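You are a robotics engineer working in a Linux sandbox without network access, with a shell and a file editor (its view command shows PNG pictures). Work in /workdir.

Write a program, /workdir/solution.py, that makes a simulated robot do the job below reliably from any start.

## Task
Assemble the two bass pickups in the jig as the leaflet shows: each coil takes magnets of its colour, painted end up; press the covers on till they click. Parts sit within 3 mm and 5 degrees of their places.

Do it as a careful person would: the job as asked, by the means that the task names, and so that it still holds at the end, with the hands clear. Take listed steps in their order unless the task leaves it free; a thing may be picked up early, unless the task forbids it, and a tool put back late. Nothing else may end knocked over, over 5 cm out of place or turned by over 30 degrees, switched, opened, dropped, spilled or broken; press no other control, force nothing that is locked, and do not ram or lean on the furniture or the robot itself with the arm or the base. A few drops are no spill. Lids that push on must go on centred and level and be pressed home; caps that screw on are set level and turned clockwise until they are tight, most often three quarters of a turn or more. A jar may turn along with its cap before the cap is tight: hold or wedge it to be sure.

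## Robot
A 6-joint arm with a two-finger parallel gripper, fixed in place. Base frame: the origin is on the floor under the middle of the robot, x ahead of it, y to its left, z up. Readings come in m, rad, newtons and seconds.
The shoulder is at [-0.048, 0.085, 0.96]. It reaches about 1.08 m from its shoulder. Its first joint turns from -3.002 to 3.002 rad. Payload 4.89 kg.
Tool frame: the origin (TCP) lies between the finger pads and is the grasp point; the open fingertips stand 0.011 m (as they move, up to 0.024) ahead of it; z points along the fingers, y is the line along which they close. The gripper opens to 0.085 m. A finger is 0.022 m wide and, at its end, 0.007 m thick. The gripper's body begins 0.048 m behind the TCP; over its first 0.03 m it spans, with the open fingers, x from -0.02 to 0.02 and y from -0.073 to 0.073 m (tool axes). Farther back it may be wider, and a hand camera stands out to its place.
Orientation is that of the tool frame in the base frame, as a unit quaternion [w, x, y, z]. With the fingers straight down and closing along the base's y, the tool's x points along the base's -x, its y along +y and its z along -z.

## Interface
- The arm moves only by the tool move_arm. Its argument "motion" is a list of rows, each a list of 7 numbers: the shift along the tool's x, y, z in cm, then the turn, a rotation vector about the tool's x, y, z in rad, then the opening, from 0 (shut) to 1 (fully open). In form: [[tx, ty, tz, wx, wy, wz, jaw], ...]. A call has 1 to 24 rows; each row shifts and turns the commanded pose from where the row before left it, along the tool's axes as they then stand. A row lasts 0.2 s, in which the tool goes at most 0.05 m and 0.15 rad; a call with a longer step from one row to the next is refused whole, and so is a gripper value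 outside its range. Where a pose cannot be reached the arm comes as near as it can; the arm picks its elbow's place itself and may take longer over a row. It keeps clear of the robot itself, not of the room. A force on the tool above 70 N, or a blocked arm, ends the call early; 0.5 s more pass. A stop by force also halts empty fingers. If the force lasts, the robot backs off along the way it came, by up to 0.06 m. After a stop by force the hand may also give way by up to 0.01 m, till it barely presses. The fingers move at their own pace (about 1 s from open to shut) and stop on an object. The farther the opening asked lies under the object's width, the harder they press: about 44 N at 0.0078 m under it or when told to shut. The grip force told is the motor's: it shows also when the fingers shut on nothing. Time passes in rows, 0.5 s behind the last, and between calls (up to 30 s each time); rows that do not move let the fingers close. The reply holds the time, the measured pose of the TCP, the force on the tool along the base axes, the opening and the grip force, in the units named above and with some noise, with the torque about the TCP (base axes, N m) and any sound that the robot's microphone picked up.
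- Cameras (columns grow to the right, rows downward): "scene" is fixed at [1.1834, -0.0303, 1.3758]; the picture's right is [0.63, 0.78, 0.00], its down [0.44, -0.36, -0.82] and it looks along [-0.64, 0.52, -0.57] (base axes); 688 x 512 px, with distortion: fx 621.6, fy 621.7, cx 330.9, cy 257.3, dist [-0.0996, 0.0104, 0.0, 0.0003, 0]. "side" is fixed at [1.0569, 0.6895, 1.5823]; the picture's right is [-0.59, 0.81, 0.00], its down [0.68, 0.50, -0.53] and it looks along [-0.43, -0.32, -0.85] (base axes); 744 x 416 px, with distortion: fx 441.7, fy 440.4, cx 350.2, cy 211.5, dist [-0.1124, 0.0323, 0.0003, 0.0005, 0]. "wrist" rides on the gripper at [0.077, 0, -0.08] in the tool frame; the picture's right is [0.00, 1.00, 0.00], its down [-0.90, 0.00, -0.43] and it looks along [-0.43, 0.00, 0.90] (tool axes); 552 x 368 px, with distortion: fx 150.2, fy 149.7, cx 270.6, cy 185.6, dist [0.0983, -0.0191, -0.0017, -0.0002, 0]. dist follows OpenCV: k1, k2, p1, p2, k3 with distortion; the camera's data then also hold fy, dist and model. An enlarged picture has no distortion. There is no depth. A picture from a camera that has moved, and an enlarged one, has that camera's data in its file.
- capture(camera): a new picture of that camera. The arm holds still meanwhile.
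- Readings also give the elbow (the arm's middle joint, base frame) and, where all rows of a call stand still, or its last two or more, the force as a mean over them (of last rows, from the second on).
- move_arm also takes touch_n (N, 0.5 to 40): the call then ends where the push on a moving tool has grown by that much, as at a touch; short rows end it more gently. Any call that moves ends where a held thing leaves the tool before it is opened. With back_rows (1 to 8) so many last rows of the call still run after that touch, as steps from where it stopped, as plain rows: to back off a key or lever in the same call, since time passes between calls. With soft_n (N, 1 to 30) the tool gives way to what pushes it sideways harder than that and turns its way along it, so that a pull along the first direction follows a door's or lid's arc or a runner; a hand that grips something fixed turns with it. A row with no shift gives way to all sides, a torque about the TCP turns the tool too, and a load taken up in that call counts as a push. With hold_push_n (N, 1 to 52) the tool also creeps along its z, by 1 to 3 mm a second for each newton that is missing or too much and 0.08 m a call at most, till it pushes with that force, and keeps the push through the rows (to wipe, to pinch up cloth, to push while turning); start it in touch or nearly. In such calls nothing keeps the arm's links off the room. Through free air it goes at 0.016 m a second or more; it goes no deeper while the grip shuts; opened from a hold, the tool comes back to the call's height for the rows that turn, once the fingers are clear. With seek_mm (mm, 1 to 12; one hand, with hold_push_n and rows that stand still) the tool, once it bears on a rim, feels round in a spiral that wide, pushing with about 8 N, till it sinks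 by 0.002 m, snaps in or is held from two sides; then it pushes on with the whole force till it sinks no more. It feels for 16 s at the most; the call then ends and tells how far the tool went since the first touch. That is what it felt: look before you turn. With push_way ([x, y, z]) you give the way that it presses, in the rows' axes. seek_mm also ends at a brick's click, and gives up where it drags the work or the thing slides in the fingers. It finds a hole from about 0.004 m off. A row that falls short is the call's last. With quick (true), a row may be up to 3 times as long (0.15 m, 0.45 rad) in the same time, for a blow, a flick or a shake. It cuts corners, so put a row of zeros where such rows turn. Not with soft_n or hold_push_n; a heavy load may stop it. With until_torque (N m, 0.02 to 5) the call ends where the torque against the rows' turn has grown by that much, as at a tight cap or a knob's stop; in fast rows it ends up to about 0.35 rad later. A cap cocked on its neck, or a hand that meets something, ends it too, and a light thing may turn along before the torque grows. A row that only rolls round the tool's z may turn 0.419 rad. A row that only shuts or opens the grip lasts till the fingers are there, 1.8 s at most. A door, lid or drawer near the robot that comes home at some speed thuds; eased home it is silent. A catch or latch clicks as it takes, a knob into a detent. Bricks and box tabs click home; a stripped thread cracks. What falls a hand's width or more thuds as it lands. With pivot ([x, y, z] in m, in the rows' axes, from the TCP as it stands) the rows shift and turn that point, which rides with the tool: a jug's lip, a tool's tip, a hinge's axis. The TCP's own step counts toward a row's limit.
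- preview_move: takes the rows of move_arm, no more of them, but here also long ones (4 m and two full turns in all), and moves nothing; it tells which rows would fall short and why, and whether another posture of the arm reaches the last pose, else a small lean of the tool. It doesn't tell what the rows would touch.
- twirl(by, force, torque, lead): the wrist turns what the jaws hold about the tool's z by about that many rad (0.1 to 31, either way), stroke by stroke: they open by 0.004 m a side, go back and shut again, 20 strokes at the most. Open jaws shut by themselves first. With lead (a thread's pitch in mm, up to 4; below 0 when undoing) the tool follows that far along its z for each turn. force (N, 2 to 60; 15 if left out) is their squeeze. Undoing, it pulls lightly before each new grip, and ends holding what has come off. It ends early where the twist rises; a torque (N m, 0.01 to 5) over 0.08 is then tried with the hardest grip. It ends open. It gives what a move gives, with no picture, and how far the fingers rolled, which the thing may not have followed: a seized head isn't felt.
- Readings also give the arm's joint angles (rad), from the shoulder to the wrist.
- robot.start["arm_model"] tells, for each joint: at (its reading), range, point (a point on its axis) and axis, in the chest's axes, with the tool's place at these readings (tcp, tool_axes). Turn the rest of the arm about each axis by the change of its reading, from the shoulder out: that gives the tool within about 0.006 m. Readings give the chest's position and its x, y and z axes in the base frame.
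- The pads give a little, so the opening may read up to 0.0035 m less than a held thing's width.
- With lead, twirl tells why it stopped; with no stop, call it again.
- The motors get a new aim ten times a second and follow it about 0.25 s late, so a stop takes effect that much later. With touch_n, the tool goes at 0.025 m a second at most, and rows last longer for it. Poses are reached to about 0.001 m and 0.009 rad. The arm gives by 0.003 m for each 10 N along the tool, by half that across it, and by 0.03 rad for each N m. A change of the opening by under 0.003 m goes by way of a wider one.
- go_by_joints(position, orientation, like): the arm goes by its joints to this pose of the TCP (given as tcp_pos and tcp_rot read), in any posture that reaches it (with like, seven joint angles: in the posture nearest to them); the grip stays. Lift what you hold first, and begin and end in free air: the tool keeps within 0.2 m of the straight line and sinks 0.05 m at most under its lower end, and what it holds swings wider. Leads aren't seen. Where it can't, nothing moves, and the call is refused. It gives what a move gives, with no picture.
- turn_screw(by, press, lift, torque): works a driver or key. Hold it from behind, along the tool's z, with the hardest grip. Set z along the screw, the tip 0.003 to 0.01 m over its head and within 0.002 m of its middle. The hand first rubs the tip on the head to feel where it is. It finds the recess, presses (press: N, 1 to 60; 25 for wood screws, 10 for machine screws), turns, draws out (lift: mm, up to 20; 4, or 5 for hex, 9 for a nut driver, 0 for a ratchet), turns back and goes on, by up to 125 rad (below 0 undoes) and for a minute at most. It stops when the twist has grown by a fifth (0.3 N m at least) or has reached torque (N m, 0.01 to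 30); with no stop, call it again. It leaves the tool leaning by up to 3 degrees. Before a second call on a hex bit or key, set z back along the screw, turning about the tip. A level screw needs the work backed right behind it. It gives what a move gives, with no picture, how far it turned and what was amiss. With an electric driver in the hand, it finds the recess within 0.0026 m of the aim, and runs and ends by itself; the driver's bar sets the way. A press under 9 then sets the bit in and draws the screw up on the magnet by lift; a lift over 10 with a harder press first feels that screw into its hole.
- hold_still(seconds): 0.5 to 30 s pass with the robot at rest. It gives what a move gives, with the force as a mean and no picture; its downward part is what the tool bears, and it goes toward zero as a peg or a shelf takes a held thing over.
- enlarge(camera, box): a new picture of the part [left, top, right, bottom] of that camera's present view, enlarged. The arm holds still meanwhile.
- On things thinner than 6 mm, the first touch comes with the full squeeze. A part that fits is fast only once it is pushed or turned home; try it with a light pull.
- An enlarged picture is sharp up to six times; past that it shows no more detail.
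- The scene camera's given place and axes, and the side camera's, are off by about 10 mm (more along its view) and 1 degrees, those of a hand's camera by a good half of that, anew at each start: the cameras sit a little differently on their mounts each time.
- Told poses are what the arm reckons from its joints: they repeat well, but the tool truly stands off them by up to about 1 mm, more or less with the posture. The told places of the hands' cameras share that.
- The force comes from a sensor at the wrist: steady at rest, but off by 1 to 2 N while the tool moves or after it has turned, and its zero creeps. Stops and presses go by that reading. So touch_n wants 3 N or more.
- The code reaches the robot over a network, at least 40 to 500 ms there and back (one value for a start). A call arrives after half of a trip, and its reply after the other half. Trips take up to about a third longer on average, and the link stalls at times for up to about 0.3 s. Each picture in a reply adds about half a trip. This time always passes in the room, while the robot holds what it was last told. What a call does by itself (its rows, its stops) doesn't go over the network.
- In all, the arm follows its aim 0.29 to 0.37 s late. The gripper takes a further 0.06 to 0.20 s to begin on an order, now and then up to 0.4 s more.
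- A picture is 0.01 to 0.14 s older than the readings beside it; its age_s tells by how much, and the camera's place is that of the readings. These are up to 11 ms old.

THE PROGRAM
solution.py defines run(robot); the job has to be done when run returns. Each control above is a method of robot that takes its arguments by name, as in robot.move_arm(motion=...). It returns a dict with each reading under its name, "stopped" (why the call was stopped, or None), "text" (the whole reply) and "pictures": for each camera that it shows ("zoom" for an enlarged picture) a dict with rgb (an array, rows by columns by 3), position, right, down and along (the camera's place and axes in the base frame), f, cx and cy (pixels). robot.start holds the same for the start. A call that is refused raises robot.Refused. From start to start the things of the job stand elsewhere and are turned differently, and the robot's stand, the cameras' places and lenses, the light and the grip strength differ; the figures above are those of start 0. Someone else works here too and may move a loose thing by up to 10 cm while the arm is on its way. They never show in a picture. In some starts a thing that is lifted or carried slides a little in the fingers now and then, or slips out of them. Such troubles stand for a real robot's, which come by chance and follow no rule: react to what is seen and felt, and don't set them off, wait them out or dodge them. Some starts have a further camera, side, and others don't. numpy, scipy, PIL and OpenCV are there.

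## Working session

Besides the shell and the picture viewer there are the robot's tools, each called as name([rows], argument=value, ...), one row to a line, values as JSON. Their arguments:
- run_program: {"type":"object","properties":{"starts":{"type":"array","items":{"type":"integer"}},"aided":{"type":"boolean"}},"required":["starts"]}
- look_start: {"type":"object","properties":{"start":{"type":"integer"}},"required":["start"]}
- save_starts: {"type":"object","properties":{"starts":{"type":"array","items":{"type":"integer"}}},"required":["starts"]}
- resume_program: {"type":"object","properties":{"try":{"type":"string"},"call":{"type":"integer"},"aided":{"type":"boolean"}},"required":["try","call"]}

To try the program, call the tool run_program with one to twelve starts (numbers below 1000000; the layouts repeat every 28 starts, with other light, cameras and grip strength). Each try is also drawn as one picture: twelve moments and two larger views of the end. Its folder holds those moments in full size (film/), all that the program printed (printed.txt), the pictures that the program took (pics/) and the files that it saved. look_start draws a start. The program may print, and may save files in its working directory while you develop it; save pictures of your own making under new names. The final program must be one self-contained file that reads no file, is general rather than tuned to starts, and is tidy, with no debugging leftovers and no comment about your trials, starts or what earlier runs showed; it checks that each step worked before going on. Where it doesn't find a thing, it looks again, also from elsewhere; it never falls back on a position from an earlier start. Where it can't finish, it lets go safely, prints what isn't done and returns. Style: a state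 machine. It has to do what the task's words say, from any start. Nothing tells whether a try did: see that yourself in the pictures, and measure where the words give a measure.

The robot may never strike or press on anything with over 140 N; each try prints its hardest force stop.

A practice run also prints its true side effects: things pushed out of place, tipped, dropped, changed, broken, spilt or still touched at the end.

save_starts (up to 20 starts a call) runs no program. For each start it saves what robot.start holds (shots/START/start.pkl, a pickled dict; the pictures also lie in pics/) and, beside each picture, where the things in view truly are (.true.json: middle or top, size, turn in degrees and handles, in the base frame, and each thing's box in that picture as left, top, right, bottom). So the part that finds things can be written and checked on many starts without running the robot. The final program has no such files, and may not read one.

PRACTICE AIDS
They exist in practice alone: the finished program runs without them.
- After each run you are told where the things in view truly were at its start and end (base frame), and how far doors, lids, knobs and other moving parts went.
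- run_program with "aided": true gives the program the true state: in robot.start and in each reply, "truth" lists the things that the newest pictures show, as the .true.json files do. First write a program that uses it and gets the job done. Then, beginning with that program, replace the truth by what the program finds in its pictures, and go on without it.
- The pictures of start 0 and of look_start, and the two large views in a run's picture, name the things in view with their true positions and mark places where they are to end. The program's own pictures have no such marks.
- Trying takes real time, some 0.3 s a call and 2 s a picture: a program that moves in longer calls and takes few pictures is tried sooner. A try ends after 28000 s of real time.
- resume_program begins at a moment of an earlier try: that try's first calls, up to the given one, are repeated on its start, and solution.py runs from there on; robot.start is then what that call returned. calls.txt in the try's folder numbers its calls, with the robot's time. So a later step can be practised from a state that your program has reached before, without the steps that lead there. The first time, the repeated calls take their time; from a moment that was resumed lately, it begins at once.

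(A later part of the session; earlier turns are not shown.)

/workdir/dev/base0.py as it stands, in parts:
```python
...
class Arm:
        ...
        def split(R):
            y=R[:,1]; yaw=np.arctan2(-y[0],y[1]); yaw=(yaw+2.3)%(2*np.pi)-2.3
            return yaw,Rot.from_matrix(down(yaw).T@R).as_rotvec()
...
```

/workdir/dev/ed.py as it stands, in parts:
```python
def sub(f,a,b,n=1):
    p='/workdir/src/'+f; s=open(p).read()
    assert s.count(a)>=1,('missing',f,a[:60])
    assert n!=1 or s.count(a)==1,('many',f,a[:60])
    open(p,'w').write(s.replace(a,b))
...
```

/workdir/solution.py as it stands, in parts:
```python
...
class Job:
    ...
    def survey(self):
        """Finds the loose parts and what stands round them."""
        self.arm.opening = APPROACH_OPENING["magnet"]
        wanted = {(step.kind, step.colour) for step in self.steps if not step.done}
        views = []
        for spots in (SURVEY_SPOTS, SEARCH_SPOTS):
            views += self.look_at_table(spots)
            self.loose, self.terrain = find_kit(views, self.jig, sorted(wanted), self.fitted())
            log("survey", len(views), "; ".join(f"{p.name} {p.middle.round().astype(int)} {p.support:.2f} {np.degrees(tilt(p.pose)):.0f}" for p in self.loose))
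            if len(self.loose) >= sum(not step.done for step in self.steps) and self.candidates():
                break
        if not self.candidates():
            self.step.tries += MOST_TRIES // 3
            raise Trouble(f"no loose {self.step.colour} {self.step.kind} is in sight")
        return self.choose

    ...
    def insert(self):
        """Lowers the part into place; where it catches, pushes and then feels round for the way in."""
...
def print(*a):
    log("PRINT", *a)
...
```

```bash
cd /workdir && cat src/30_find.py src/40_arm.py
```

```text
# ---------------------------------------------------------------- finding the loose parts

@dataclass(eq=False)
class Part:
    kind: str
    colour: str
    pose: np.ndarray
    support: float = 1.0

    @property
    def name(self):
        return f"{self.colour} {self.kind}"

    @property
    def middle(self):
        return placed(self.pose, (0, 0, HEIGHT[self.kind] / 2))

    @property
    def points(self):
        return placed(self.pose, bulk(self.kind))

    @property
    def attitude(self):
        return ATTITUDES[round(tilt(self.pose) / (np.pi / 2))]

    def gaps(self, points):
        """Distance from each of the points to the part."""
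        local = placed(inverse(self.pose), np.atleast_2d(points)) - (0, 0, HEIGHT[self.kind] / 2)
        if self.kind == "magnet":
            local = np.c_[np.hypot(local[:, 0], local[:, 1]), np.zeros(len(local)), local[:, 2]]
        beyond = np.abs(local) - np.array([LENGTH[self.kind], WIDTH[self.kind], HEIGHT[self.kind]]) / 2
        return np.linalg.norm(np.maximum(beyond, 0), axis=1) + np.minimum(beyond.max(1), 0)

    def shows_in(self, view):
        found = fit(contours(self.kind, self.colour), self.pose, [view], (0.3, 0.3, 0.3, 0, 0, 0), (0.7, 0.5))
        log("  shows", found.support)
        return found.support > 0.45


def best_part(views, kind, colour, guesses, table, others):
    """The best fit of a part from guessed poses, over the table and not within another part."""
    shape, best = contours(kind, colour), None
    for guess in guesses:
        showing = [view for view in views if view.shows(view.project(guess[:3, 3]))]
        showing = sorted(showing, key=lambda view: np.linalg.norm(view.camera[:3, 3] - guess[:3, 3]))[:5]
        if not showing:
            continue
        if kind != "magnet":
            slack, outer = (5, 5, 5, 0.15, 0.1, 0.1), [contour for contour in shape if not contour.hole]
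        elif abs(guess[2, 2]) > 0.5:
            slack, outer = (3, 3, 3, 0, 0, 0), shape[:1]
        else:
            slack, outer = (2, 3, 3, 0.2, 0.05, 0), shape
        rough = fit(outer, guess, showing, slack, (3, 1.5) if kind == "magnet" else (6, 4, 2))
        found = fit(shape, rough.pose, showing, slack, (1, 0.5) if kind == "magnet" else (2, 1, 0.5))
        on_other_side = kind != "magnet" and found.pose[2, 1] < -0.5
        part = Part(kind, colour, found.pose @ turn(z=np.pi * on_other_side), found.support)
        if part.points[:, 2].min() < table - 4 or any(other.gaps(part.middle)[0] < -1 for other in others):
            continue
        if part.support > (0.55 if best is None else best.support):
            best = part
        if part.support > 0.85:
            break
    return best


def grid(centre, radius, cell, z):
    span = np.arange(-radius, radius + cell / 2, cell)
    x, y = np.meshgrid(centre[0] + span, centre[1] + span)
    return np.stack([x, y, np.full_like(x, z)], -1)


def votes(views, masks, points):
    """For each point: in how many views it falls on the mask, and how many views show it."""
    hits, seen = np.zeros((2,) + points.shape[:-1], np.float32)
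    for view, marked in zip(views, masks):
        pixels = view.project(points)
        shown = view.shows(pixels)
        hits += sample(marked.astype(np.float32), pixels) * shown
        seen += shown
    return hits, seen


def find_rectangles(views, tone, size, centre, radius, z, count=5):
    """Poses of the likeliest level rectangles of this tone and size at height z."""
    cell = 2.0
    points = grid(centre, radius + size[0] / 2, cell, z)
    hits, seen = votes(views, [mask(view, tone) for view in views], points)
    share = hits / np.maximum(seen, 1)
    window = grid((0, 0), cell * (np.hypot(*size) // (2 * cell) + 5), cell, 0)
    yaws = np.arange(36) * np.pi / 36
    scores = []
    for yaw in yaws:
        beyond = (np.abs(placed(turn(z=-yaw), window)[..., :2]) - np.array(size) / 2).max(-1)
        inner, border = beyond < 0, (beyond > 1) & (beyond < 8)
        scores.append(cv2.filter2D(share, -1, inner / inner.sum() - border / border.sum(),
                                   borderType=cv2.BORDER_CONSTANT))
    best, way = np.max(scores, 0), np.argmax(scores, 0)
    poses = []
    while len(poses) < count and best.max() > 0.3:
        peak = np.unravel_index(best.argmax(), best.shape)
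        poses.append(level_pose(points[peak], yaws[way[peak]]))
        best[np.linalg.norm(points - points[peak], axis=-1) < size[0] / 3] = 0
    return poses


def upright_guesses(views, kind, colour, centre, radius, table):
    """Poses that a coil or cover may have which lies flat on the table, its holes up."""
    size = (88 if kind == "coil" else LENGTH[kind], TOP_WIDTH[kind])
    for top in find_rectangles(views, colour, size, centre, radius, table + HEIGHT[kind]):
        yield top @ shift(z=-HEIGHT[kind])


def tumbled_guesses(views, kind, colour, centre, radius, table, others):
    """Poses that a coil or cover may have after a fall: turned over, or lying on something."""
    for height in (HEIGHT[kind], 24, 34, 44):
        for tone in (colour, "dark") if kind == "coil" else (colour,):
            for top in find_rectangles(views, tone, (96, 22), centre, radius, table + height):
                if all(np.linalg.norm(other.middle[:2] - top[:2, 3]) > 12 or other.middle[2] < top[2, 3] - 15
                       for other in others):
                    for eighths in (0, 4, 2, -2, 1, -1, 3, -3):
                        pose = resting(kind, turn(x=eighths * np.pi / 4))
                        yield top @ shift(z=-min(placed(pose, bulk(kind))[:, 2].max(), height)) @ pose


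def find_caps(views, colour, centre, radius, table):
    """Places at which several views agree on a patch of paint as small as a magnet's end."""
    spots = []
    for view in views:
        patches = [b for b in blobs(mask(view, colour), 6) if 3.5 < footprint(view, b, table + 15)[1] < 22]
        spots.append(np.array([cv2.minAreaRect(b.astype(np.float32))[0] for b in patches]).reshape(-1, 2))
    heights = table + np.arange(0, 60.0)
    caps = []
    for view, own in zip(views, spots):
        for spot in own:
            ray = np.vstack([view.on_plane(spot, z) for z in heights])
            gaps = np.array([np.linalg.norm(other.project(ray)[:, None] - theirs, axis=2).min(1) / other.scale(ray[15])
                             for other, theirs in zip(views, spots) if len(theirs)])
            agreement = np.maximum(1 - (gaps / 3.5) ** 2, 0).sum(0)
            k = agreement.argmax()
            if agreement[k] > 1.4 and np.linalg.norm(ray[k, :2] - centre[:2]) < radius:
                caps.append((agreement[k], ray[k]))
    kept = []
    for _, cap in sorted(caps, key=lambda pair: -pair[0]):
        if all(np.linalg.norm((cap - other) * (1, 1, 0.3)) > 7 for other in kept):
            kept.append(cap)
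    return kept


def magnet_guesses(views, cap, table):
    """Poses that a magnet may have whose painted end is seen here."""
    poses = []
    if cap[2] > table + 9:
        poses.append(shift(*cap) @ shift(z=-17))
    lying = [shift(*cap[:2], max(cap[2], table + MAGNET_RADIUS)) @ turn(z=yaw) @ turn(y=np.pi / 2) @ shift(z=-17)
             for yaw in np.arange(24) * np.pi / 12]
    body = contours("magnet", "any")[1]

    def edges(pose):
        marks = [find_edges(view, pose, body, 2 * view.scale(cap)) for view in views]
        return sum((np.abs(m.misses(pose)) < 1.2 * m.view.scale(cap)).sum() for m in marks)

    yield from poses
    yield from sorted(lying, key=edges)[-3:]
    yield shift(*cap) @ turn(y=np.pi) @ shift(z=-17)


def find_magnets(views, colour, centre, radius, terrain, others):
    magnets = []
    for cap in filter(terrain.on_open_ground, find_caps(views, colour, centre, radius, terrain.table)):
        guesses = magnet_guesses([view for view in views if view.shows(view.project(cap))], cap, terrain.table)
        rivals = [other for other in others + magnets if other.kind == "magnet"]
        magnet = best_part(views, "magnet", colour, guesses, terrain.table, rivals)
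        if magnet is not None:
            magnets.append(magnet)
    return magnets


def find_again(views, part, terrain):
    """The part as all these views show it near its last known pose, or None."""
    if part.kind == "magnet":
        found = find_magnets(views, part.colour, part.middle, 22, terrain, [])
        found.append(best_part(views, part.kind, part.colour, [part.pose], terrain.table, []))
    else:
        turned_over = part.pose @ shift(z=HEIGHT[part.kind]) @ turn(y=np.pi)
        guesses = [part.pose, turned_over, *upright_guesses(views, part.kind, part.colour, part.middle, 14, terrain.table)]
        found = [best_part(views, part.kind, part.colour, guesses, terrain.table, [])]
    found = [seen for seen in found if seen is not None and np.linalg.norm(seen.middle - part.middle) < 14]
    return next((seen for seen in sorted(found, key=lambda seen: -seen.support)
                 if all(seen.shows_in(view) for view in views)), None)


RACK_SIZE, RACK_HEIGHT = (160.0, 80.0), 9.0


class Terrain:
    """Heights of whatever stands round the jig, apart from the kit's loose parts.

    Space is free where some view sees the table through it.
    """
    CELL, RADIUS = 5.0, 420.0

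    def __init__(self, views, jig, parts):
        self.table = jig[2, 3] - SEAT_HEIGHT
        self.points = grid(jig[:2, 3], self.RADIUS, self.CELL, self.table)
        boards = [(jig @ shift(z=-SEAT_HEIGHT), PLATE_SIZE, PLATE_HEIGHT)]
        for rack in find_rectangles(views, "wood", RACK_SIZE, jig[:2, 3], 260, self.table + RACK_HEIGHT, 1):
            boards.append((rack @ shift(z=-RACK_HEIGHT), RACK_SIZE, RACK_HEIGHT))
        known = [part.points for part in parts]
        known += [placed(pose, slab(size[0] + 4, size[1] + 4, 1, 0, height)) for pose, size, height in boards]
        clear = []
        for view in views:
            marked = cv2.morphologyEx(mask(view, "table").astype(np.uint8), cv2.MORPH_OPEN, np.ones((4, 4)))
            for points in known:
                cv2.fillConvexPoly(marked, view.hull(points), 1)
            clear.append(cv2.morphologyEx(marked, cv2.MORPH_CLOSE, np.ones((9, 9))))
        self.height = np.zeros(self.points.shape[:2])
        for level in np.arange(2.0, 140, 8):
            hits, seen = votes(views, clear, self.points + level * UP)
            stands_on_something = self.height > level - 5
            self.height[(hits < 0.5) & (stands_on_something | ((seen > 1) & (level < 70)))] = level + 4
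        for pose, size, height in boards:
            within = (np.abs(placed(inverse(pose), self.points)[..., :2]) < np.array(size) / 2).all(-1)
            self.height[within] = np.maximum(self.height[within], height)
        self.bare = ndimage.binary_opening(self.height == 0, iterations=2)
        self.low = self.height <= PLATE_HEIGHT
        self.extend_past_table()

    def extend_past_table(self):
        """Beyond the table's edge, takes things to be as high as just within it."""
        if self.bare.any():
            corners = cv2.convexHull(cv2.findNonZero(self.bare.astype(np.uint8)))
            top = cv2.fillConvexPoly(np.zeros(self.bare.shape, np.uint8), corners, 1)
            beyond = ~ndimage.binary_erosion(top, iterations=5)
            nearest = ndimage.distance_transform_edt(beyond, return_distances=False, return_indices=True)
            self.height = np.minimum(self.height, self.height[tuple(nearest)])

    def cells(self, points):
        """Rows and columns of the map below these points."""
        cells = ((points[..., :2] - self.points[0, 0, :2]) / self.CELL).round().astype(int)
        cells = np.clip(cells, 0, len(self.height) - 1)
        return cells[..., 1], cells[..., 0]

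    def under(self, points):
        """The terrain's height over the table below each point."""
        return self.height[self.cells(points)]

    def on_open_ground(self, point):
        """False for a spot on something tall, such as a drawing on the leaflet."""
        return self.low[self.cells(point + ring(22, 0))].mean() > 0.15


def find_kit(views, jig, wanted, fitted):
    """The loose parts of the wanted kinds and colours, and the terrain round them."""
    centre = jig[:3, 3]
    table, loose = centre[2] - SEAT_HEIGHT, []
    long_parts = [(kind, colour) for kind, colour in wanted if kind != "magnet"]
    flat = [best_part(views, *sort, upright_guesses(views, *sort, centre, 380, table), table, fitted)
            for sort in long_parts]
    loose += [part for part in flat if part is not None and part.support > 0.8]
    for sort, part in zip(long_parts, flat):
        if part not in loose:
            guesses = tumbled_guesses(views, *sort, centre, 380, table, loose + fitted)
            found = [p for p in (part, best_part(views, *sort, guesses, table, loose + fitted)) if p is not None]
            loose += sorted(found, key=lambda p: p.support)[-1:]
    terrain = Terrain(views, jig, loose + fitted)
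    for colour in [colour for kind, colour in wanted if kind == "magnet"]:
        loose += find_magnets(views, colour, centre, 420, terrain, loose + fitted)
    return loose, Terrain(views, jig, loose + fitted)


def find_in_hand(view, part, expected):
    """Fits a held part, which may have slid or turned between the pads."""
    shape = contours(part.kind, part.colour)
    if part.kind == "magnet":
        return fit(shape, expected, [view], (1, 0.1, 1, 0.003, 0.05, 0), (3, 2, 1, 0.5))
    return fit(shape, expected, [view], (3, 0.5, 3, 0.02, 0.1, 0.02), (5, 3, 2, 1, 0.5))


# ---------------------------------------------------------------- arm

class Trouble(Exception):
    """A step did not work out."""


class Reach:
    """Which tool poses the arm can take in its present posture."""

    def __init__(self, start):
        model = start["arm_model"]
        points = (np.array(model["point"]) + start["chest position"]) * 1000
        tcp = (np.array(model["tcp"]) + start["chest position"]) * 1000
        sideways, outward, along = np.array(model["axis"][1]), -np.array(model["axis"][5]), np.array(model["axis"][6])
        self.shoulder = np.r_[points[0, :2], points[1, 2]]
        self.span = sum(np.linalg.norm(np.cross(points[b] - points[a], sideways)) for a, b in ((1, 3), (3, 4)))
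        self.offset = (tcp - points[0]) @ sideways
        self.wrist = (tcp - points[4]) @ outward
        self.hand = (tcp - points[5]) @ along
        self.forearm_offset = (points[4] - tcp) @ sideways
        self.roll_limit = model["range"][6][1]

    def wrist_frame(self, pose):
        """The wrist's centre from the shoulder, the first joint's angle, and the wrist's two axes."""
        wrist = pose[:3, 3] - self.hand * pose[:3, 2] - self.shoulder
        radius = max(np.hypot(wrist[0], wrist[1]), abs(self.offset) + 1)
        swing = np.arctan2(wrist[1], wrist[0]) - np.arcsin(self.offset / radius)
        sideways = np.array([-np.sin(swing), np.cos(swing), 0])
        outward = np.cross(pose[:3, 2], sideways)
        return wrist, swing, sideways, outward / np.linalg.norm(outward)

    def posture(self, pose):
        """Angle of the first joint, share of the arm's full span, angle of the last joint."""
        wrist, swing, sideways, outward = self.wrist_frame(pose)
        stretch = np.linalg.norm(wrist - self.wrist * outward - self.offset * sideways) / self.span
        return swing, stretch, np.arctan2(pose[:3, 1] @ outward, -pose[:3, 0] @ outward)

    def wrist_points(self, pose):
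        """Points a little under the housings of the wrist's three joints."""
        wrist, _, sideways, outward = self.wrist_frame(pose)
        joints = self.shoulder + np.cumsum([wrist, -self.wrist * outward, self.forearm_offset * sideways], 0)
        return around(joints - 90 * UP, 55)

    def allows(self, *poses):
        postures = [self.posture(pose) for pose in poses]
        return all(0.25 < stretch < 0.975 and abs(roll) < self.roll_limit - 0.2 for _, stretch, roll in postures)

    def yaw(self, pose):
        """The pose's heading, counted so that turning to it keeps the last joint in its range."""
        swing, _, roll = self.posture(pose)
        return swing - roll + wrapped(heading(pose) - swing + roll)


class Arm:
    """Moves the tool between poses and takes pictures with the hand's camera."""

    def __init__(self, robot):
        self.robot = robot
        self.reach = Reach(robot.start)
        self.reading = robot.start
        self.aim = self.pose
        self.doubt = 0.3
        self.opening = self.width
        self.lens = robot.start["pictures"]["wrist"]
        self.mount = inverse(self.pose) @ camera_pose(self.lens)
        self.gains = None
        self.heard = ""

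    @property
    def pose(self):
        w, x, y, z = self.reading["tcp_rot"]
        pose = shift(*(np.array(self.reading["tcp_pos"]) * 1000))
        pose[:3, :3] = Rotation.from_quat([x, y, z, w]).as_matrix()
        return pose

    @property
    def width(self):
        return self.reading["gripper_width"] * 1000

    @property
    def force(self):
        return np.array(self.reading["force"])

    def row(self, six=(0,) * 6):
        jaw = min(max(self.opening / FULL_OPENING, 0.0), 1.0)
        return [float(v) / 10 for v in six[:3]] + [float(v) for v in six[3:]] + [float(jaw)]

    def way(self, start, goal, pace):
        """Poses, a row apart, on the straight line from start to goal."""
        yaws = np.array([self.reach.yaw(start), self.reach.yaw(goal)])
        leans = np.array([difference(tool_pose(p[:3, 3], yaw), p)[3:] for p, yaw in zip((start, goal), yaws)])
        places = np.array([start[:3, 3], goal[:3, 3]])
        swept = abs(yaws[1] - yaws[0]) + np.linalg.norm(leans[1] - leans[0])
        count = int(max(np.linalg.norm(places[1] - places[0]) / pace, swept / 0.14)) + 1
        shares = [np.array([1 - k / count, k / count]) for k in range(1, count + 1)]
        return [tool_pose(share @ places, share @ yaws) @ turn(*(share @ leans)) for share in shares]

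    def move(self, *goals, pace=45.0, rest=0, **options):
        """Goes through the goals in straight lines; returns whether it was stopped on the way."""
        rows = []
        for goal in goals:
            self.doubt = np.hypot(self.doubt, 0.05 + 0.004 * np.linalg.norm(goal[:3, 3] - self.aim[:3, 3]))
            for pose in self.way(self.aim, goal, pace):
                step = difference(self.aim, pose)
                step = np.r_[step[:3].round(1), step[3:].round(3)]
                self.aim = self.aim @ motion(step)
                rows.append(self.row(step))
        return self.send(rows + [self.row()] * rest, **options)

    def send(self, rows, **options):
        """Runs the rows, then corrects the reckoned aim by the measured pose."""
        for first in range(0, len(rows), 24):
            self.reading = self.robot.move_arm(motion=rows[first:first + 24], **options)
            self.heard += str(self.reading.get("heard") or "")
            if self.reading["stopped"]:
                break
        stopped = bool(self.reading["stopped"])
        error = difference(self.aim, self.pose)
        if stopped or "hold_push_n" in options or np.linalg.norm(error[:3]) > 4 or np.linalg.norm(error[3:]) > 0.03:
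            self.aim, self.doubt = self.pose, 0.3
        else:
            gain = self.doubt ** 2 / (self.doubt ** 2 + 0.3 ** 2)
            self.aim = self.aim @ motion(error * np.repeat([gain, 0.25], 3))
            self.doubt *= np.sqrt(1 - gain)
        return stopped

    def go(self, *goals, pace=45.0, rest=0):
        """A move through free air, which has to arrive."""
        stopped = self.move(*goals, pace=pace, rest=rest)
        error = difference(goals[-1], self.pose)
        if stopped or np.linalg.norm(error[:3]) > 8 or np.linalg.norm(error[3:]) > 0.05:
            raise Trouble(self.reading["stopped"] or "the arm fell short of its goal")

    def settle(self, goal, point=(0, 0, 0)):
        """Repeats a move until a point that rides on the tool is close to where it should be."""
        for _ in range(6):
            self.go(goal, rest=1)
            miss = placed(self.pose, point) - placed(goal, point)
            if np.linalg.norm(miss[..., :2], axis=-1).max() < 0.3:
                return
            self.aim = self.aim @ motion(difference(self.aim, self.pose) * 0.6)

    def feel(self, goal, force, pace=2.0):
        """Moves slowly toward the goal; returns whether something was touched on the way."""
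        stopped = self.move(goal, pace=pace, touch_n=force)
        if stopped and "force" not in self.reading["stopped"]:
            raise Trouble(self.reading["stopped"])
        return stopped

    def push(self, force, **options):
        """Pushes straight down with this force for a second."""
        down = [float(v) for v in -self.pose[2, :3]]
        self.send([self.row()] * 5, hold_push_n=force, push_way=down, **options)

    def within_reach(self, pose):
        """The pose, drawn toward the shoulder or rolled as far as the arm needs."""
        inward = np.r_[self.reach.shoulder[:2] - pose[:2, 3], 0]
        for share in sorted(np.arange(-0.6, 0.6, 0.01).round(2), key=abs):
            for roll in (0, -0.1, 0.1, -0.35, 0.35):
                nearer = shift(*(inward * share)) @ pose @ turn(z=roll)
                if self.reach.allows(nearer):
                    return nearer
        raise Trouble("a pose is out of reach")

    def grip(self, opening):
        self.opening = opening
        self.send([self.row()] * 3)

    def picture(self, points):
        """An enlarged picture, from the hand's camera, of the region round these points."""
        lens = self.lens
        size = np.array(lens["rgb"].shape[1::-1])
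        flat = np.clip(project(self.pose @ self.mount, 1.0, np.zeros(2), points), -1.5, 1.5)
        low, high = flat.min(0), flat.max(0)
        middle, half = (low + high) / 2, np.maximum((high - low) / 2, size / lens["f"] / 13)
        corners = np.array([middle - half, middle + half])
        corners *= 1 + lens.get("dist", (0,))[0] * np.minimum((corners ** 2).sum(1, keepdims=True), 1.2)
        pixels = np.clip(corners * lens["f"] + (lens["cx"], lens["cy"]), [(0, 0), (30, 30)], [size - 30, size])
        reply = self.robot.enlarge(camera="wrist", box=[int(v) for v in pixels.round().ravel()])
        if self.gains is None:
            self.gains = white_balance(reply["pictures"]["zoom"])
        return View(reply["pictures"]["zoom"], self.gains, self.pose, self.mount, self.width)
```

```bash
cd /workdir && cat src/50_plan.py; cat dev/tail.py dev/flip.py dev/ed.py dev/rep.sh build.sh final.sh
```

```text
# ---------------------------------------------------------------- planning grasps

HOVER = 36.0
LEANS = np.radians(np.arange(-36, 41, 4))


@dataclass
class Grip:
    """A way to hold a part. Its poses are counted from the level spot on which the part rests.

    Put down again, the part is let go at a slant, if any, and comes to rest in the pose after.
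    """
    cost: float
    tool: np.ndarray
    width: float
    rest: np.ndarray
    after: np.ndarray
    slant: np.ndarray = None
    from_ground: bool = False

    @property
    def held(self):
        return inverse(self.tool) @ self.rest

    @property
    def only_shifts(self):
        return self.after is self.rest and tilt(self.rest) > 1


@dataclass
class Grasp:
    """A grip as it is to be taken on a certain part."""
    cost: float
    tool: np.ndarray
    opening: float
    grip: Grip

    def over(self, height):
        """The tool raised so that the fingers stay in their planes."""
        way = UP - self.tool[2, 1] * self.tool[:3, 1]
        return shift(*(height * way / way[2])) @ self.tool


def hinged(edge, rotation):
    return shift(*edge) @ rotation @ inverse(shift(*edge))


def fingers_at(point, yaw, lean, offset=0.0):
    """Tool pose with the fingertips' middle so far, along the tool's x, from a point."""
    return tool_pose(point, yaw, lean) @ shift(x=offset, z=-tip_depth(20))


def corners_at(point, yaw, lean):
    """Tool pose with the fingertips' lower corners at a point."""
    return fingers_at(point, yaw, lean, np.copysign(FINGER_WIDTH / 2, lean))


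def steep_tools(height, alongs=(0,)):
    """Cost and pose of the tool as it reaches down to a height, leaning or not."""
    return [(100 * abs(lean) + abs(along),
             fingers_at((along, 0, height + 2 * abs(lean)), yaw, lean, np.clip(12 * lean, -4, 4)))
            for lean in LEANS for along in alongs for yaw in (0, np.pi)]


def magnet_grips(attitude):
    upright, lying, inverted = (rest_pose("magnet", name) for name in ATTITUDES)
    width, length = WIDTH["magnet"], HEIGHT["magnet"]
    if attitude == "upright":
        return [Grip(cost, tool, width, upright, upright) for cost, tool in steep_tools(10.5)]
    if attitude == "inverted":
        topple = hinged((length / 2, 0, 0), turn(y=0.8))
        return [Grip(cost, tool, width, inverted, lying, topple) for cost, tool in steep_tools(12)]
    # Leaning over the painted end lets a quarter turn stand it up; the other grips take it where there is room to.
    tools = [(0, corners_at((FINGER_WIDTH * np.cos(lean) - 7, 0, 0.7), yaw, lean), width, upright)
             for yaw, lean in ((0, 0.92), (np.pi, -0.66))]
    for lean in np.r_[LEANS, -1e-3]:
        for yaw in (0, np.pi):
            for cost, way, span, past in ((0, yaw, width, 7), (10, yaw + np.pi / 2, length, 3)):
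                tool = turn(z=way) @ corners_at((np.copysign(past, lean), 0, 0.7), 0, lean)
                tools.append((cost + 100 * abs(lean), tool, span, lying))
    return [Grip(cost, tool, span, lying, after, from_ground=True) for cost, tool, span, after in tools]


def long_grips(kind, attitude):
    upright, lying, inverted = (rest_pose(kind, name) for name in ATTITUDES)
    alongs = range(-30, 31, 10)
    if attitude == "upright":
        return [Grip(cost, tool, TOP_WIDTH[kind], upright, upright) for cost, tool in steep_tools(5, alongs)]
    if attitude == "lying":
        sideways = hinged((0, -WIDTH[kind] / 2, 0), turn(x=0.66))
        return [Grip(cost, tool, HEIGHT[kind], lying, upright, sideways) for cost, tool in steep_tools(16, alongs)]
    end_over_end = hinged((-LENGTH[kind] / 2, 0, 0), turn(y=-1.1))
    by_its_end = fingers_at((20 - LENGTH[kind] / 2, 0, 11), np.pi, 0.92)
    return ([Grip(0, by_its_end, WIDTH[kind], inverted, upright, end_over_end)]
            + [Grip(cost, tool, WIDTH[kind], inverted, inverted) for cost, tool in steep_tools(5, alongs)])


@lru_cache(None)
def grips(kind, attitude):
    return magnet_grips(attitude) if kind == "magnet" else long_grips(kind, attitude)


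@lru_cache(None)
def hand_points(opening):
    """Points spread over the gripper and its camera, most densely at the fingertips."""
    points = []
    for block in finger_boxes(opening) + BODY_BOXES:
        spacing = (4, 4, 9) if max(block[2]) > 0 else (16, 16, 16)
        spans = [np.linspace(a, b, int(abs(b - a) / step) + 2) for (a, b), step in zip(block, spacing)]
        points += [box(*spans[:k], block[k], *spans[k + 1:]) for k in range(3)]
    return np.unique(np.vstack(points), axis=0)


def cheapest(options, further_cost):
    """Total cost and choice of the best among (cost, choice); further costs are added only where it matters."""
    least, best = np.inf, None
    for cost, choice in sorted(options, key=lambda option: option[0]):
        if cost >= least:
            break
        cost += further_cost(choice)
        if cost < least:
            least, best = cost, choice
    return least, best


class Planner:
    """Chooses tool poses that the arm reaches and that leave the most room round the hand."""

    def __init__(self, arm, terrain, part, others):
        self.reach, self.terrain, self.part, self.others = arm.reach, terrain, part, others
        self.start = arm.aim

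    def crowding(self, tool, opening):
        """A cost for how near the hand and wrist come to other parts and to the terrain."""
        if not self.reach.allows(tool, shift(z=HOVER + 10) @ tool):
            return np.inf
        points = np.vstack([placed(tool, hand_points(round(opening))), self.reach.wrist_points(tool)])
        ground, height = self.terrain.under(points), points[:, 2] - self.terrain.table
        if height.min() < -3:
            return np.inf
        sunk = np.clip(ground - height + 2, 0, 10) * (ground > 0)
        low = points[height < 55]
        near = [part for part in self.others if len(low) and np.linalg.norm(low[::9] - part.middle, axis=1).min() < 80]
        return (5 * sunk[height < 25].max(initial=0) + 2 * sunk.max() + 60 * sunk.mean()
                + sum(max(9 - part.gaps(low).min(), 0) ** 3 / 5 for part in near))

    def turning(self, tool):
        return abs(self.reach.yaw(tool) - self.reach.yaw(self.start))

    def grasp(self, blocked, detour, steadiness=1.0):
        """The best grasp, shunning those that were blocked; detour is the cost of first shifting the part."""
        part = self.part
        spot = part.pose @ inverse(rest_pose(part.kind, part.attitude))
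        round_part = part.kind == "magnet" and part.attitude != "lying"
        spots = [spot @ turn(z=yaw) for yaw in (np.arange(18) * np.pi / 18 if round_part else (0,))]
        options = [(grip.cost + cost + detour * grip.only_shifts, (spot @ grip.tool, grip.width + spare, grip))
                   for grip in grips(part.kind, part.attitude) for spot in spots for cost, spare in ((0, 11), (20, 6))]

        def further_cost(choice):
            tool, opening, _ = choice
            alike = [other for other in blocked if np.linalg.norm(other[:3, 3] - tool[:3, 3]) < 12
                     and abs(other[:3, 1] @ tool[:3, 1]) > 0.9]
            return self.crowding(tool, opening) + steadiness * self.turning(tool) + 60 * len(alike)

        cost, choice = cheapest(options, further_cost)
        return None if choice is None else Grasp(cost, *choice)

    def side_view(self, grasp):
        """A pose near the one over a grasp, from which the camera sees the part another way."""
        over = grasp.over(HOVER + 10)
        _, roll = cheapest([(10 / abs(roll), roll) for roll in (-1.5, -0.8, 0.8, 1.5)],
                           lambda roll: sum(self.crowding(over @ turn(z=z), grasp.opening) for z in (roll, roll / 2)))
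        return shift(z=60) @ over @ shift(y=40) if roll is None else over @ turn(z=roll)

    def fitting(self, place, held, opening):
        """The tool pose that brings a held part to its place, the fingers across the coil."""
        _, tool = cheapest([(0, place @ turn(z=yaw) @ inverse(held)) for yaw in (0, np.pi)],
                           lambda tool: self.crowding(tool, opening) + 5 * self.turning(tool))
        if tool is None:
            raise Trouble(f"the {self.part.name} can't be fitted as it is held")
        return tool

    def free_spots(self):
        """Cost and pose of the empty places on the table that are long enough for the part."""
        terrain, kind = self.terrain, self.part.kind
        room = (ndimage.distance_transform_edt(terrain.bare) - 0.5) * terrain.CELL
        for other in self.others:
            room = np.minimum(room, other.gaps(terrain.points.reshape(-1, 3)).reshape(room.shape))
        points = terrain.points[::3, ::3].reshape(-1, 3)
        spine = box(np.linspace(-0.5, 0.5, 7) * (LENGTH[kind] - WIDTH[kind]), (0,), (0,))
        for yaw in np.arange(24) * np.pi / 12:
            spare = room[terrain.cells(points[:, None] + placed(turn(z=yaw), spine))].min(1) - WIDTH[kind] / 2
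            costs = np.maximum(40 - spare, 0) + np.linalg.norm(points - self.part.middle, axis=1) / 30
            for k in [k for k in np.argsort(costs)[:60] if spare[k] > 6]:
                yield costs[k], level_pose(points[k], yaw)

    def set_down(self, grip, held):
        """A free spot for the held part, with room for the next grip too, and the tool pose that puts it there."""
        tool = (grip.after if grip.slant is None else grip.slant @ grip.after) @ inverse(held)
        later = [g for g in grips(self.part.kind, self.part.attitude) if grip.only_shifts and not g.only_shifts]
        _, spot = cheapest(self.free_spots(), lambda spot: self.crowding(spot @ tool, grip.width + 6) + min(
            (self.crowding(spot @ g.tool, g.width + 11) for g in later), default=0))
        if spot is None:
            raise Trouble(f"there is no room to put the {self.part.name} down")
        return spot, spot @ tool




# ---- development only
import pickle as _pk, traceback as _tb
np.set_printoptions(precision=2, suppress=True, linewidth=250, legacy='1.25')
_views = []; _job = [None]; _n = [0]; _out = open('log.txt', 'w'); _calls = [0]
def log(*a):
    _out.write(f"[{_calls[0]}] " + " ".join(f"{x:.2f}" if isinstance(x, float) else str(x) for x in a) + "\n"); _out.flush()
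_print = print
def print(*a):
    log("PRINT", *a)
def show(view, found):
    im = np.ascontiguousarray(np.clip(255 * (np.clip(view.rgb, 0, 255)[..., ::-1] / 255) ** .7, 0, 255).astype(np.uint8))
    im[cv2.Canny(view.hidden * 255, 1, 1) > 0] = (255, 0, 255)
    for m in found.marks:
        if m.view is view:
            for p, e in zip(m.pixels, m.misses(found.pose)):
                cv2.circle(im, tuple(int(v) for v in p.round()), 1, (0, 255, 0) if abs(e) < 1 else (0, 255, 255), -1)
    _n[0] += 1; cv2.imwrite(f"dbg_{_calls[0]:03d}_{_n[0]}.jpg", im)
_pic = Arm.picture
def _picture(self, points):
    v = _pic(self, points)
    _views.append((_calls[0], dict(rgb=np.clip(v.rgb / self.gains + .5, 0, 255).astype(np.uint8), f=v.f, cx=v.centre[0] + .5, cy=v.centre[1] + .5, position=[0, 0, 0], right=[1, 0, 0], down=[0, 1, 0], along=[0, 0, 1]), v.tool, v.opening, None if _job[0].held is None else _job[0].held.copy()))
    return v
Arm.picture = _picture
class _Spy:
    def __init__(s, r): s._r = r
    def __getattr__(s, k):
        f = getattr(s._r, k)
        if k in ('start', 'Refused'): return f
        def g(**kw):
            _calls[0] += 1
            r = f(**kw)
            extra = {a: b for a, b in r.items() if a not in ('text', 'clock', 'tcp_pos', 'tcp_rot', 'force', 'wrist_torque', 'gripper_width', 'grip_force', 'joint angles', 'elbow', 'chest position', 'chest axes', 'truth', 'pictures', 'mean force') and not a.startswith('joints allow') and b and 'as much as was asked' not in str(b)}
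            if extra: log("   >>", extra)
            return r
        return g
def run(robot):
    job = _job[0] = Job(_Spy(robot))
    try: job.run()
    except Exception: print(_tb.format_exc())
    _pk.dump(dict(jig=job.jig, mount=job.arm.mount, gains=job.arm.gains, views=_views), open('data.pkl', 'wb'))

# dev: the robot first tumbles parts on purpose, then the job has to right them
_todo = [("coil","blue","inverted"),("coil","red","lying"),("cover","cream","inverted"),("cover","black","inverted")]
_choose = Job.choose
def _tumble(self):
    if _todo and _calls[0] < 60 and int(self.jig[0,3]//50) % 2: _todo[:] = [("coil","red","inverted"),("coil","blue","lying"),("cover","cream","lying"),("cover","black","lying")]
    while _todo:
        kind, colour, how = _todo[0]
        self.part = next(p for p in self.loose if (p.kind, p.colour) == (kind, colour)) if self.loose else None
        if self.part is None: return self.survey
        up = rest_pose(kind, "upright"); real = globals()['grips']
        if how == "inverted":
            g = [Grip(0, fingers_at((20 - LENGTH[kind] / 2 + 10 * (kind == "coil"), 0, 12), np.pi, .92), TOP_WIDTH[kind], up, rest_pose(kind, how), hinged((-LENGTH[kind] / 2, 0, 0), turn(y=-1.1)))]
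            g.append(Grip(0, turn(z=np.pi) @ g[0].tool, g[0].width, turn(z=np.pi) @ up, g[0].after, g[0].slant))
        else:
            g = [Grip(c, t, TOP_WIDTH[kind], up, rest_pose(kind, how), shift(z=42) @ hinged((0, 0, 0), turn(x=-0.02))) for c, t in steep_tools(9)]
        globals()['grips'] = lambda *a: g
        try:
            self.plan = self.plan_grasp(self.part)
            if self.plan is None: _todo.pop(0); continue
            self.examine(); _todo.pop(0); self.grasp(); self.set_down()
        finally: globals()['grips'] = real
        if not _todo: log("PRINT tumbled"); self.loose = []; return self.survey
    return _choose(self)
Job.choose = _tumble
def sub(f,a,b,n=1):
    p='/workdir/src/'+f; s=open(p).read()
    assert s.count(a)>=1,('missing',f,a[:60])
    assert n!=1 or s.count(a)==1,('many',f,a[:60])
    open(p,'w').write(s.replace(a,b))
def between(f,a,z,b):
    p='/workdir/src/'+f; s=open(p).read()
    i=s.index(a); j=s.index(z,i+1) if z else len(s)
    open(p,'w').write(s[:i]+b+s[j:])
G,F,D,A,P,J='10_geometry.py','20_fit.py','30_find.py','40_arm.py','50_plan.py','60_job.py'
for d in runs/$1_start*; do echo "== $d"; grep -E "PRINT|SLIDE|heard|SEEK|REVIEW|set down|early|cal |Error|File" $d/log.txt | grep -v "{'heard': 'snap'}" | cut -c1-${2:-220}; done
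cat src/[0-9]*.py dev/tail.py > solution.py; cd /tmp && python -c "import ast;ast.parse(open(\"/workdir/solution.py\").read())"
cat src/[0-9]*.py | grep -v -E '^\s*(if .*: )?(log|show)\(' > solution.py; cd /tmp && python -c "import ast;ast.parse(open('/workdir/solution.py').read())"
```

```bash
cd /workdir && cat > dev/lint.py <<'E'
import ast,sys,builtins,re
src=open(sys.argv[1] if len(sys.argv)>1 else '/workdir/solution.py').read()
t=ast.parse(src)
defined=set(dir(builtins))
for n in ast.walk(t):
    if isinstance(n,(ast.FunctionDef,ast.ClassDef)): defined.add(n.name)
    elif isinstance(n,ast.Name) and isinstance(n.ctx,ast.Store): defined.add(n.id)
    elif isinstance(n,ast.arg): defined.add(n.arg)
    elif isinstance(n,ast.alias): defined.add((n.asname or n.name).split('.')[0])
    elif isinstance(n,ast.ExceptHandler) and n.name: defined.add(n.name)
for n in ast.walk(t):
    if isinstance(n,ast.Name) and isinstance(n.ctx,ast.Load) and n.id not in defined: print('undefined',n.id,n.lineno)
import symtable
top=symtable.symtable(src,'s','exec'); g={s.get_name() for s in top.get_symbols() if s.is_assigned() or s.is_imported() or s.is_namespace()}|set(dir(builtins))
def walk(tb):
    for s in tb.get_symbols():
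        if s.is_global() and s.is_referenced() and s.get_name() not in g: print('undefined global',s.get_name(),'in',tb.get_name())
    for c in tb.get_children(): walk(c)
walk(top)
for f in ast.walk(t):
    if isinstance(f,ast.FunctionDef):
        st={n.id for n in ast.walk(f) if isinstance(n,ast.Name) and isinstance(n.ctx,ast.Store)}|{a.arg for a in f.args.args}
        ld={n.id for n in ast.walk(f) if isinstance(n,ast.Name) and isinstance(n.ctx,ast.Load)}
        for u in st-ld-{'_','self'}: print('unused local',u,'in',f.name)
names=[n.name for n in ast.walk(t) if isinstance(n,(ast.FunctionDef,ast.ClassDef))]+[x.id for n in t.body if isinstance(n,ast.Assign) for tg in n.targets for x in ast.walk(tg) if isinstance(x,ast.Name)]
for n in set(names):
    if len(re.findall(r'\b'+n+r'\b',src))<2 and not n.startswith('__'): print('unused',n)
attrs={n.attr for n in ast.walk(t) if isinstance(n,ast.Attribute) and isinstance(n.ctx,ast.Load) and not (isinstance(n.value,ast.Name) and n.value.id in('np','cv2','ndimage','Rotation'))}
own=set(names)|{n.attr for n in ast.walk(t) if isinstance(n,ast.Attribute) and isinstance(n.ctx,ast.Store)}|{n.target.id for n in ast.walk(t) if isinstance(n,ast.AnnAssign)}
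import numpy as np
print('foreign attrs',sorted(attrs-own-set(dir(np.ndarray))-set(dir(list))-set(dir(dict))-set(dir(str))))
for i,l in enumerate(src.split('\n')):
    if len(l)>120: print('long',i+1,len(l))
E
python - <<'E'
import sys; sys.path.insert(0,'dev')
from ed import *
sub(J,'APPROACH_OPENING["magnet"]','20.0')
E
sh final.sh; python dev/lint.py; sh build.sh
```

```text
unused local touched in insert
unused local touched in set_down
foreign attrs ['CELL', 'RADIUS', 'Refused', '__name__', 'as_matrix', 'as_rotvec', 'capture', 'enlarge', 'fun', 'inv', 'move_arm', 'norm', 'solve', 'x']
long 654 123
```

run_program(starts=[16,18,21,27,10,12])

```text
start 16: the program ran to its end; ended at 721 s after 441 calls; force stops 0; side effects: none; picture: runs/017_start16/film.png
truly, at the start (base frame, m): red pickup coil middle [0.541, 0.527, 0.748], turned -83.0 degrees; red pole magnet middle [0.747, 0.404, 0.75], turned 149.0 degrees; red pole magnet middle [0.852, 0.427, 0.752], turned 35.0 degrees; red pole magnet middle [0.661, 0.356, 0.75], turned -114.0 degrees; red pole magnet middle [0.628, 0.551, 0.75], turned -19.0 degrees; blue pickup coil middle [0.48, 0.446, 0.748], turned 96.0 degrees; blue pole magnet middle [0.774, 0.255, 0.75], turned -172.0 degrees; blue pole magnet middle [0.706, 0.355, 0.75], turned -16.0 degrees; blue pole magnet middle [0.795, 0.361, 0.75], turned -60.0 degrees; blue pole magnet middle [0.712, 0.554, 0.75], turned -9.0 degrees; black pickup cover middle [0.59, 0.329, 0.748], turned -148.0 degrees; cream pickup cover middle [0.703, 0.29, 0.748], turned -152.0 degrees; spare gear wheel middle [0.855, 0.285, 0.744], turned 180.0 degrees
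truly, at the end (base frame, m): red pickup coil middle [0.665, 0.419, 0.768], turned 0.0 degrees; red pole magnet middle [0.747, 0.404, 0.75], turned 149.0 degrees; red pole magnet middle [0.852, 0.427, 0.752], turned 35.0 degrees; red pole magnet middle [0.656, 0.419, 0.772], turned -168.0 degrees; red pole magnet middle [0.636, 0.419, 0.772], turned 76.0 degrees; blue pickup coil middle [0.665, 0.491, 0.768], turned -180.0 degrees; blue pole magnet middle [0.693, 0.491, 0.772], turned -109.0 degrees; blue pole magnet middle [0.655, 0.491, 0.772], turned 78.0 degrees; blue pole magnet middle [0.636, 0.491, 0.772], turned -146.0 degrees; blue pole magnet middle [0.674, 0.491, 0.772], turned -78.0 degrees; black pickup cover middle [0.59, 0.329, 0.748], turned -148.0 degrees; cream pickup cover middle [0.703, 0.29, 0.748], turned -152.0 degrees; thumb nut middle [0.979, 0.347, 0.818], turned 180.0 degrees; magnet rack middle [0.823, 0.487, 0.744], turned 6.0 degrees; nylon thrust washer middle [0.979, 0.347, 0.812], turned 180.0 degrees; brass gear wheel middle [0.979, 0.347, 0.805], turned 180.0 degrees

start 18: the program ran to its end; ended at 582 s after 313 calls; force stops 0; side effects: none; picture: runs/017_start18/film.png
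truly, at the start (base frame, m): red pickup coil middle [0.694, 0.357, 0.748], turned -5.0 degrees; red pole magnet middle [0.694, 0.312, 0.75], turned 175.0 degrees; red pole magnet middle [0.61, 0.391, 0.75], turned 65.0 degrees; red pole magnet middle [0.749, 0.65, 0.75], turned 28.0 degrees; red pole magnet middle [0.561, 0.411, 0.75], turned -70.0 degrees; blue pickup coil middle [0.467, 0.619, 0.748], turned -25.0 degrees; blue pole magnet middle [0.51, 0.48, 0.75], turned 3.0 degrees; blue pole magnet middle [0.562, 0.642, 0.75], turned -127.0 degrees; blue pole magnet middle [0.622, 0.652, 0.75], turned 149.0 degrees; blue pole magnet middle [0.87, 0.637, 0.75], turned 35.0 degrees; black pickup cover middle [0.466, 0.451, 0.748], turned 79.0 degrees; cream pickup cover middle [0.527, 0.301, 0.748], turned -133.0 degrees
truly, at the end (base frame, m): red pickup coil middle [0.615, 0.469, 0.768], turned 0.0 degrees; red pole magnet middle [0.625, 0.469, 0.772], turned -101.0 degrees; red pole magnet middle [0.606, 0.469, 0.772], turned 153.0 degrees; red pole magnet middle [0.644, 0.469, 0.772], turned 98.0 degrees; red pole magnet middle [0.587, 0.469, 0.772], turned 15.0 degrees; blue pickup coil middle [0.615, 0.541, 0.768], turned 0.0 degrees; blue pole magnet middle [0.587, 0.541, 0.772], turned 33.0 degrees; blue pole magnet middle [0.625, 0.541, 0.772], turned -32.0 degrees; blue pole magnet middle [0.644, 0.541, 0.772], turned 58.0 degrees; blue pole magnet middle [0.606, 0.541, 0.772], turned 11.0 degrees; black pickup cover middle [0.615, 0.469, 0.771], turned 0.0 degrees; cream pickup cover middle [0.615, 0.541, 0.771], turned 0.0 degrees; leaflet middle [0.626, 0.783, 0.873], turned -1.0 degrees; magnet rack middle [0.76, 0.505, 0.744], turned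 0.0 degrees; scrap tray middle [0.91, 0.535, 0.754], turned 0.0 degrees; spare gear wheel middle [0.805, 0.335, 0.744], turned -180.0 degrees

start 21: the program ran to its end; ended at 687 s after 354 calls; force stops 0; side effects: none; picture: runs/017_start21/film.png
truly, at the start (base frame, m): red pickup coil middle [0.509, 0.615, 0.748], turned 10.0 degrees; red pole magnet middle [0.466, 0.367, 0.75], turned -179.0 degrees; red pole magnet middle [0.37, 0.62, 0.75], turned 97.0 degrees; red pole magnet middle [0.547, 0.409, 0.75], turned 172.0 degrees; red pole magnet middle [0.711, 0.419, 0.75], turned -27.0 degrees; blue pickup coil middle [0.354, 0.404, 0.748], turned -144.0 degrees; blue pole magnet middle [0.598, 0.631, 0.75], turned -11.0 degrees; blue pole magnet middle [0.668, 0.484, 0.752], turned -90.0 degrees; blue pole magnet middle [0.515, 0.39, 0.75], turned -81.0 degrees; blue pole magnet middle [0.683, 0.611, 0.75], turned 57.0 degrees; black pickup cover middle [0.389, 0.542, 0.748], turned -83.0 degrees; cream pickup cover middle [0.606, 0.335, 0.748], turned -46.0 degrees; spare gear wheel middle [0.705, 0.335, 0.744], turned -180.0 degrees
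truly, at the end (base frame, m): red pickup coil middle [0.515, 0.469, 0.768], turned 0.0 degrees; red pole magnet middle [0.466, 0.367, 0.75], turned -179.0 degrees; red pole magnet middle [0.37, 0.62, 0.75], turned 97.0 degrees; red pole magnet middle [0.547, 0.409, 0.75], turned 172.0 degrees; red pole magnet middle [0.711, 0.419, 0.75], turned -27.0 degrees; blue pickup coil middle [0.515, 0.541, 0.768], turned -180.0 degrees; blue pole magnet middle [0.524, 0.541, 0.772], turned -101.0 degrees; blue pole magnet middle [0.668, 0.484, 0.752], turned -90.0 degrees; blue pole magnet middle [0.487, 0.541, 0.772], turned -168.0 degrees; blue pole magnet middle [0.505, 0.541, 0.772], turned -36.0 degrees; black pickup cover middle [0.389, 0.542, 0.748], turned -83.0 degrees; cream pickup cover middle [0.606, 0.335, 0.748], turned -46.0 degrees; magnet rack middle [0.647, 0.506, 0.744], turned -2.0 degrees; thumb nut middle [0.829, 0.397, 0.818], turned 180.0 degrees; nylon thrust washer middle [0.829, 0.397, 0.812], turned -180.0 degrees; brass gear wheel middle [0.829, 0.397, 0.805], turned 180.0 degrees

start 27: the program ran to its end; ended at 649 s after 338 calls; force stops 0; side effects: none; picture: runs/017_start27/film.png
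truly, at the start (base frame, m): red pickup coil middle [0.506, 0.364, 0.748], turned 85.0 degrees; red pole magnet middle [0.681, 0.326, 0.75], turned -9.0 degrees; red pole magnet middle [0.558, 0.289, 0.75], turned -130.0 degrees; red pole magnet middle [0.662, 0.434, 0.75], turned 64.0 degrees; red pole magnet middle [0.771, 0.424, 0.75], turned 14.0 degrees; blue pickup coil middle [0.445, 0.564, 0.748], turned 107.0 degrees; blue pole magnet middle [0.628, 0.416, 0.75], turned 81.0 degrees; blue pole magnet middle [0.642, 0.368, 0.75], turned 13.0 degrees; blue pole magnet middle [0.668, 0.655, 0.745], turned 26.0 degrees; blue pole magnet middle [0.581, 0.386, 0.75], turned -89.0 degrees; black pickup cover middle [0.388, 0.428, 0.748], turned 24.0 degrees; cream pickup cover middle [0.401, 0.288, 0.748], turned 50.0 degrees
truly, at the end (base frame, m): red pickup coil middle [0.565, 0.469, 0.768], turned 0.0 degrees; red pole magnet middle [0.555, 0.469, 0.772], turned 34.0 degrees; red pole magnet middle [0.593, 0.469, 0.772], turned -34.0 degrees; red pole magnet middle [0.536, 0.469, 0.772], turned 147.0 degrees; red pole magnet middle [0.574, 0.469, 0.772], turned 11.0 degrees; blue pickup coil middle [0.565, 0.541, 0.768], turned 180.0 degrees; blue pole magnet middle [0.574, 0.541, 0.772], turned 168.0 degrees; blue pole magnet middle [0.556, 0.541, 0.772], turned 101.0 degrees; blue pole magnet middle [0.593, 0.541, 0.772], turned -124.0 degrees; blue pole magnet middle [0.536, 0.541, 0.772], turned 2.0 degrees; black pickup cover middle [0.565, 0.469, 0.771], turned 0.0 degrees; cream pickup cover middle [0.565, 0.541, 0.771], turned 0.0 degrees; magnet rack middle [0.7, 0.56, 0.744], turned 25.0 degrees; leaflet middle [0.588, 0.801, 0.873], turned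 -5.0 degrees; scrap tray middle [0.86, 0.535, 0.754], turned 0.0 degrees; spare gear wheel middle [0.755, 0.335, 0.744], turned -180.0 degrees

start 10: the program ran to its end; ended at 546 s after 307 calls; force stops 0; side effects: none; picture: runs/017_start10/film.png
truly, at the start (base frame, m): red pickup coil middle [0.405, 0.382, 0.748], turned 42.0 degrees; red pole magnet middle [0.576, 0.283, 0.75], turned -17.0 degrees; red pole magnet middle [0.784, 0.485, 0.75], turned 148.0 degrees; red pole magnet middle [0.604, 0.27, 0.75], turned 52.0 degrees; red pole magnet middle [0.707, 0.522, 0.75], turned 174.0 degrees; blue pickup coil middle [0.416, 0.493, 0.748], turned -172.0 degrees; blue pole magnet middle [0.414, 0.263, 0.75], turned 153.0 degrees; blue pole magnet middle [0.758, 0.287, 0.75], turned -44.0 degrees; blue pole magnet middle [0.609, 0.301, 0.75], turned -176.0 degrees; blue pole magnet middle [0.411, 0.311, 0.75], turned -2.0 degrees; black pickup cover middle [0.58, 0.194, 0.748], turned -112.0 degrees; cream pickup cover middle [0.451, 0.18, 0.748], turned 4.0 degrees; spare gear wheel middle [0.755, 0.235, 0.744], turned 180.0 degrees; thumb nut middle [0.879, 0.243, 0.818], turned 180.0 degrees; nylon thrust washer middle [0.879, 0.243, 0.812], turned 180.0 degrees; stripped gear wheel middle [0.879, 0.243, 0.805], turned 180.0 degrees
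truly, at the end (base frame, m): red pickup coil middle [0.565, 0.369, 0.768], turned 0.0 degrees; red pole magnet middle [0.537, 0.369, 0.772], turned 41.0 degrees; red pole magnet middle [0.594, 0.369, 0.772], turned -168.0 degrees; red pole magnet middle [0.555, 0.369, 0.772], turned 147.0 degrees; red pole magnet middle [0.574, 0.369, 0.772], turned -102.0 degrees; blue pickup coil middle [0.565, 0.441, 0.768], turned -180.0 degrees; blue pole magnet middle [0.556, 0.441, 0.772], turned -124.0 degrees; blue pole magnet middle [0.594, 0.441, 0.772], turned 100.0 degrees; blue pole magnet middle [0.574, 0.441, 0.772], turned -78.0 degrees; blue pole magnet middle [0.536, 0.441, 0.772], turned 87.0 degrees; black pickup cover middle [0.565, 0.369, 0.771], turned 0.0 degrees; cream pickup cover middle [0.565, 0.441, 0.771], turned 0.0 degrees; magnet rack middle [0.71, 0.405, 0.744], turned 0.0 degrees; leaflet middle [0.661, 0.685, 0.873], turned 8.0 degrees; scrap tray middle [0.86, 0.435, 0.754], turned 0.0 degrees; spare gear wheel middle [0.755, 0.235, 0.744], turned 180.0 degrees

start 12: the program ran to its end; ended at 864 s after 414 calls; force stops 0; side effects: none; picture: runs/017_start12/film.png
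truly, at the start (base frame, m): red pickup coil middle [0.411, 0.531, 0.748], turned -97.0 degrees; red pole magnet middle [0.734, 0.396, 0.75], turned -174.0 degrees; red pole magnet middle [0.352, 0.567, 0.75], turned 21.0 degrees; red pole magnet middle [0.45, 0.611, 0.75], turned -19.0 degrees; red pole magnet middle [0.467, 0.52, 0.75], turned 42.0 degrees; blue pickup coil middle [0.508, 0.408, 0.748], turned -164.0 degrees; blue pole magnet middle [0.635, 0.389, 0.75], turned 170.0 degrees; blue pole magnet middle [0.659, 0.354, 0.75], turned -119.0 degrees; blue pole magnet middle [0.657, 0.458, 0.75], turned -78.0 degrees; blue pole magnet middle [0.679, 0.396, 0.75], turned -80.0 degrees; black pickup cover middle [0.401, 0.294, 0.748], turned 175.0 degrees; cream pickup cover middle [0.528, 0.316, 0.748], turned 91.0 degrees; spare gear wheel middle [0.755, 0.335, 0.744], turned 180.0 degrees; thumb nut middle [0.879, 0.343, 0.818], turned 180.0 degrees; stripped gear wheel middle [0.879, 0.343, 0.805], turned 180.0 degrees; magnet rack middle [0.71, 0.505, 0.744], turned 0.0 degrees
truly, at the end (base frame, m): red pickup coil middle [0.565, 0.469, 0.768], turned 180.0 degrees; red pole magnet middle [0.537, 0.469, 0.772], turned 102.0 degrees; red pole magnet middle [0.556, 0.469, 0.772], turned -72.0 degrees; red pole magnet middle [0.594, 0.469, 0.772], turned -103.0 degrees; red pole magnet middle [0.575, 0.469, 0.772], turned -51.0 degrees; blue pickup coil middle [0.565, 0.541, 0.768], turned -180.0 degrees; blue pole magnet middle [0.575, 0.541, 0.772], turned 78.0 degrees; blue pole magnet middle [0.556, 0.541, 0.772], turned -34.0 degrees; blue pole magnet middle [0.594, 0.541, 0.772], turned -69.0 degrees; blue pole magnet middle [0.537,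 0.541, 0.772], turned -168.0 degrees; black pickup cover middle [0.565, 0.469, 0.771], turned 180.0 degrees; cream pickup cover middle [0.565, 0.541, 0.771], turned 180.0 degrees; magnet rack middle [0.71, 0.505, 0.744], turned 0.0 degrees; leaflet middle [0.608, 0.843, 0.873], turned 3.0 degrees; scrap tray middle [0.86, 0.535, 0.754], turned 0.0 degrees; spare gear wheel middle [0.755, 0.335, 0.744], turned 180.0 degrees
```

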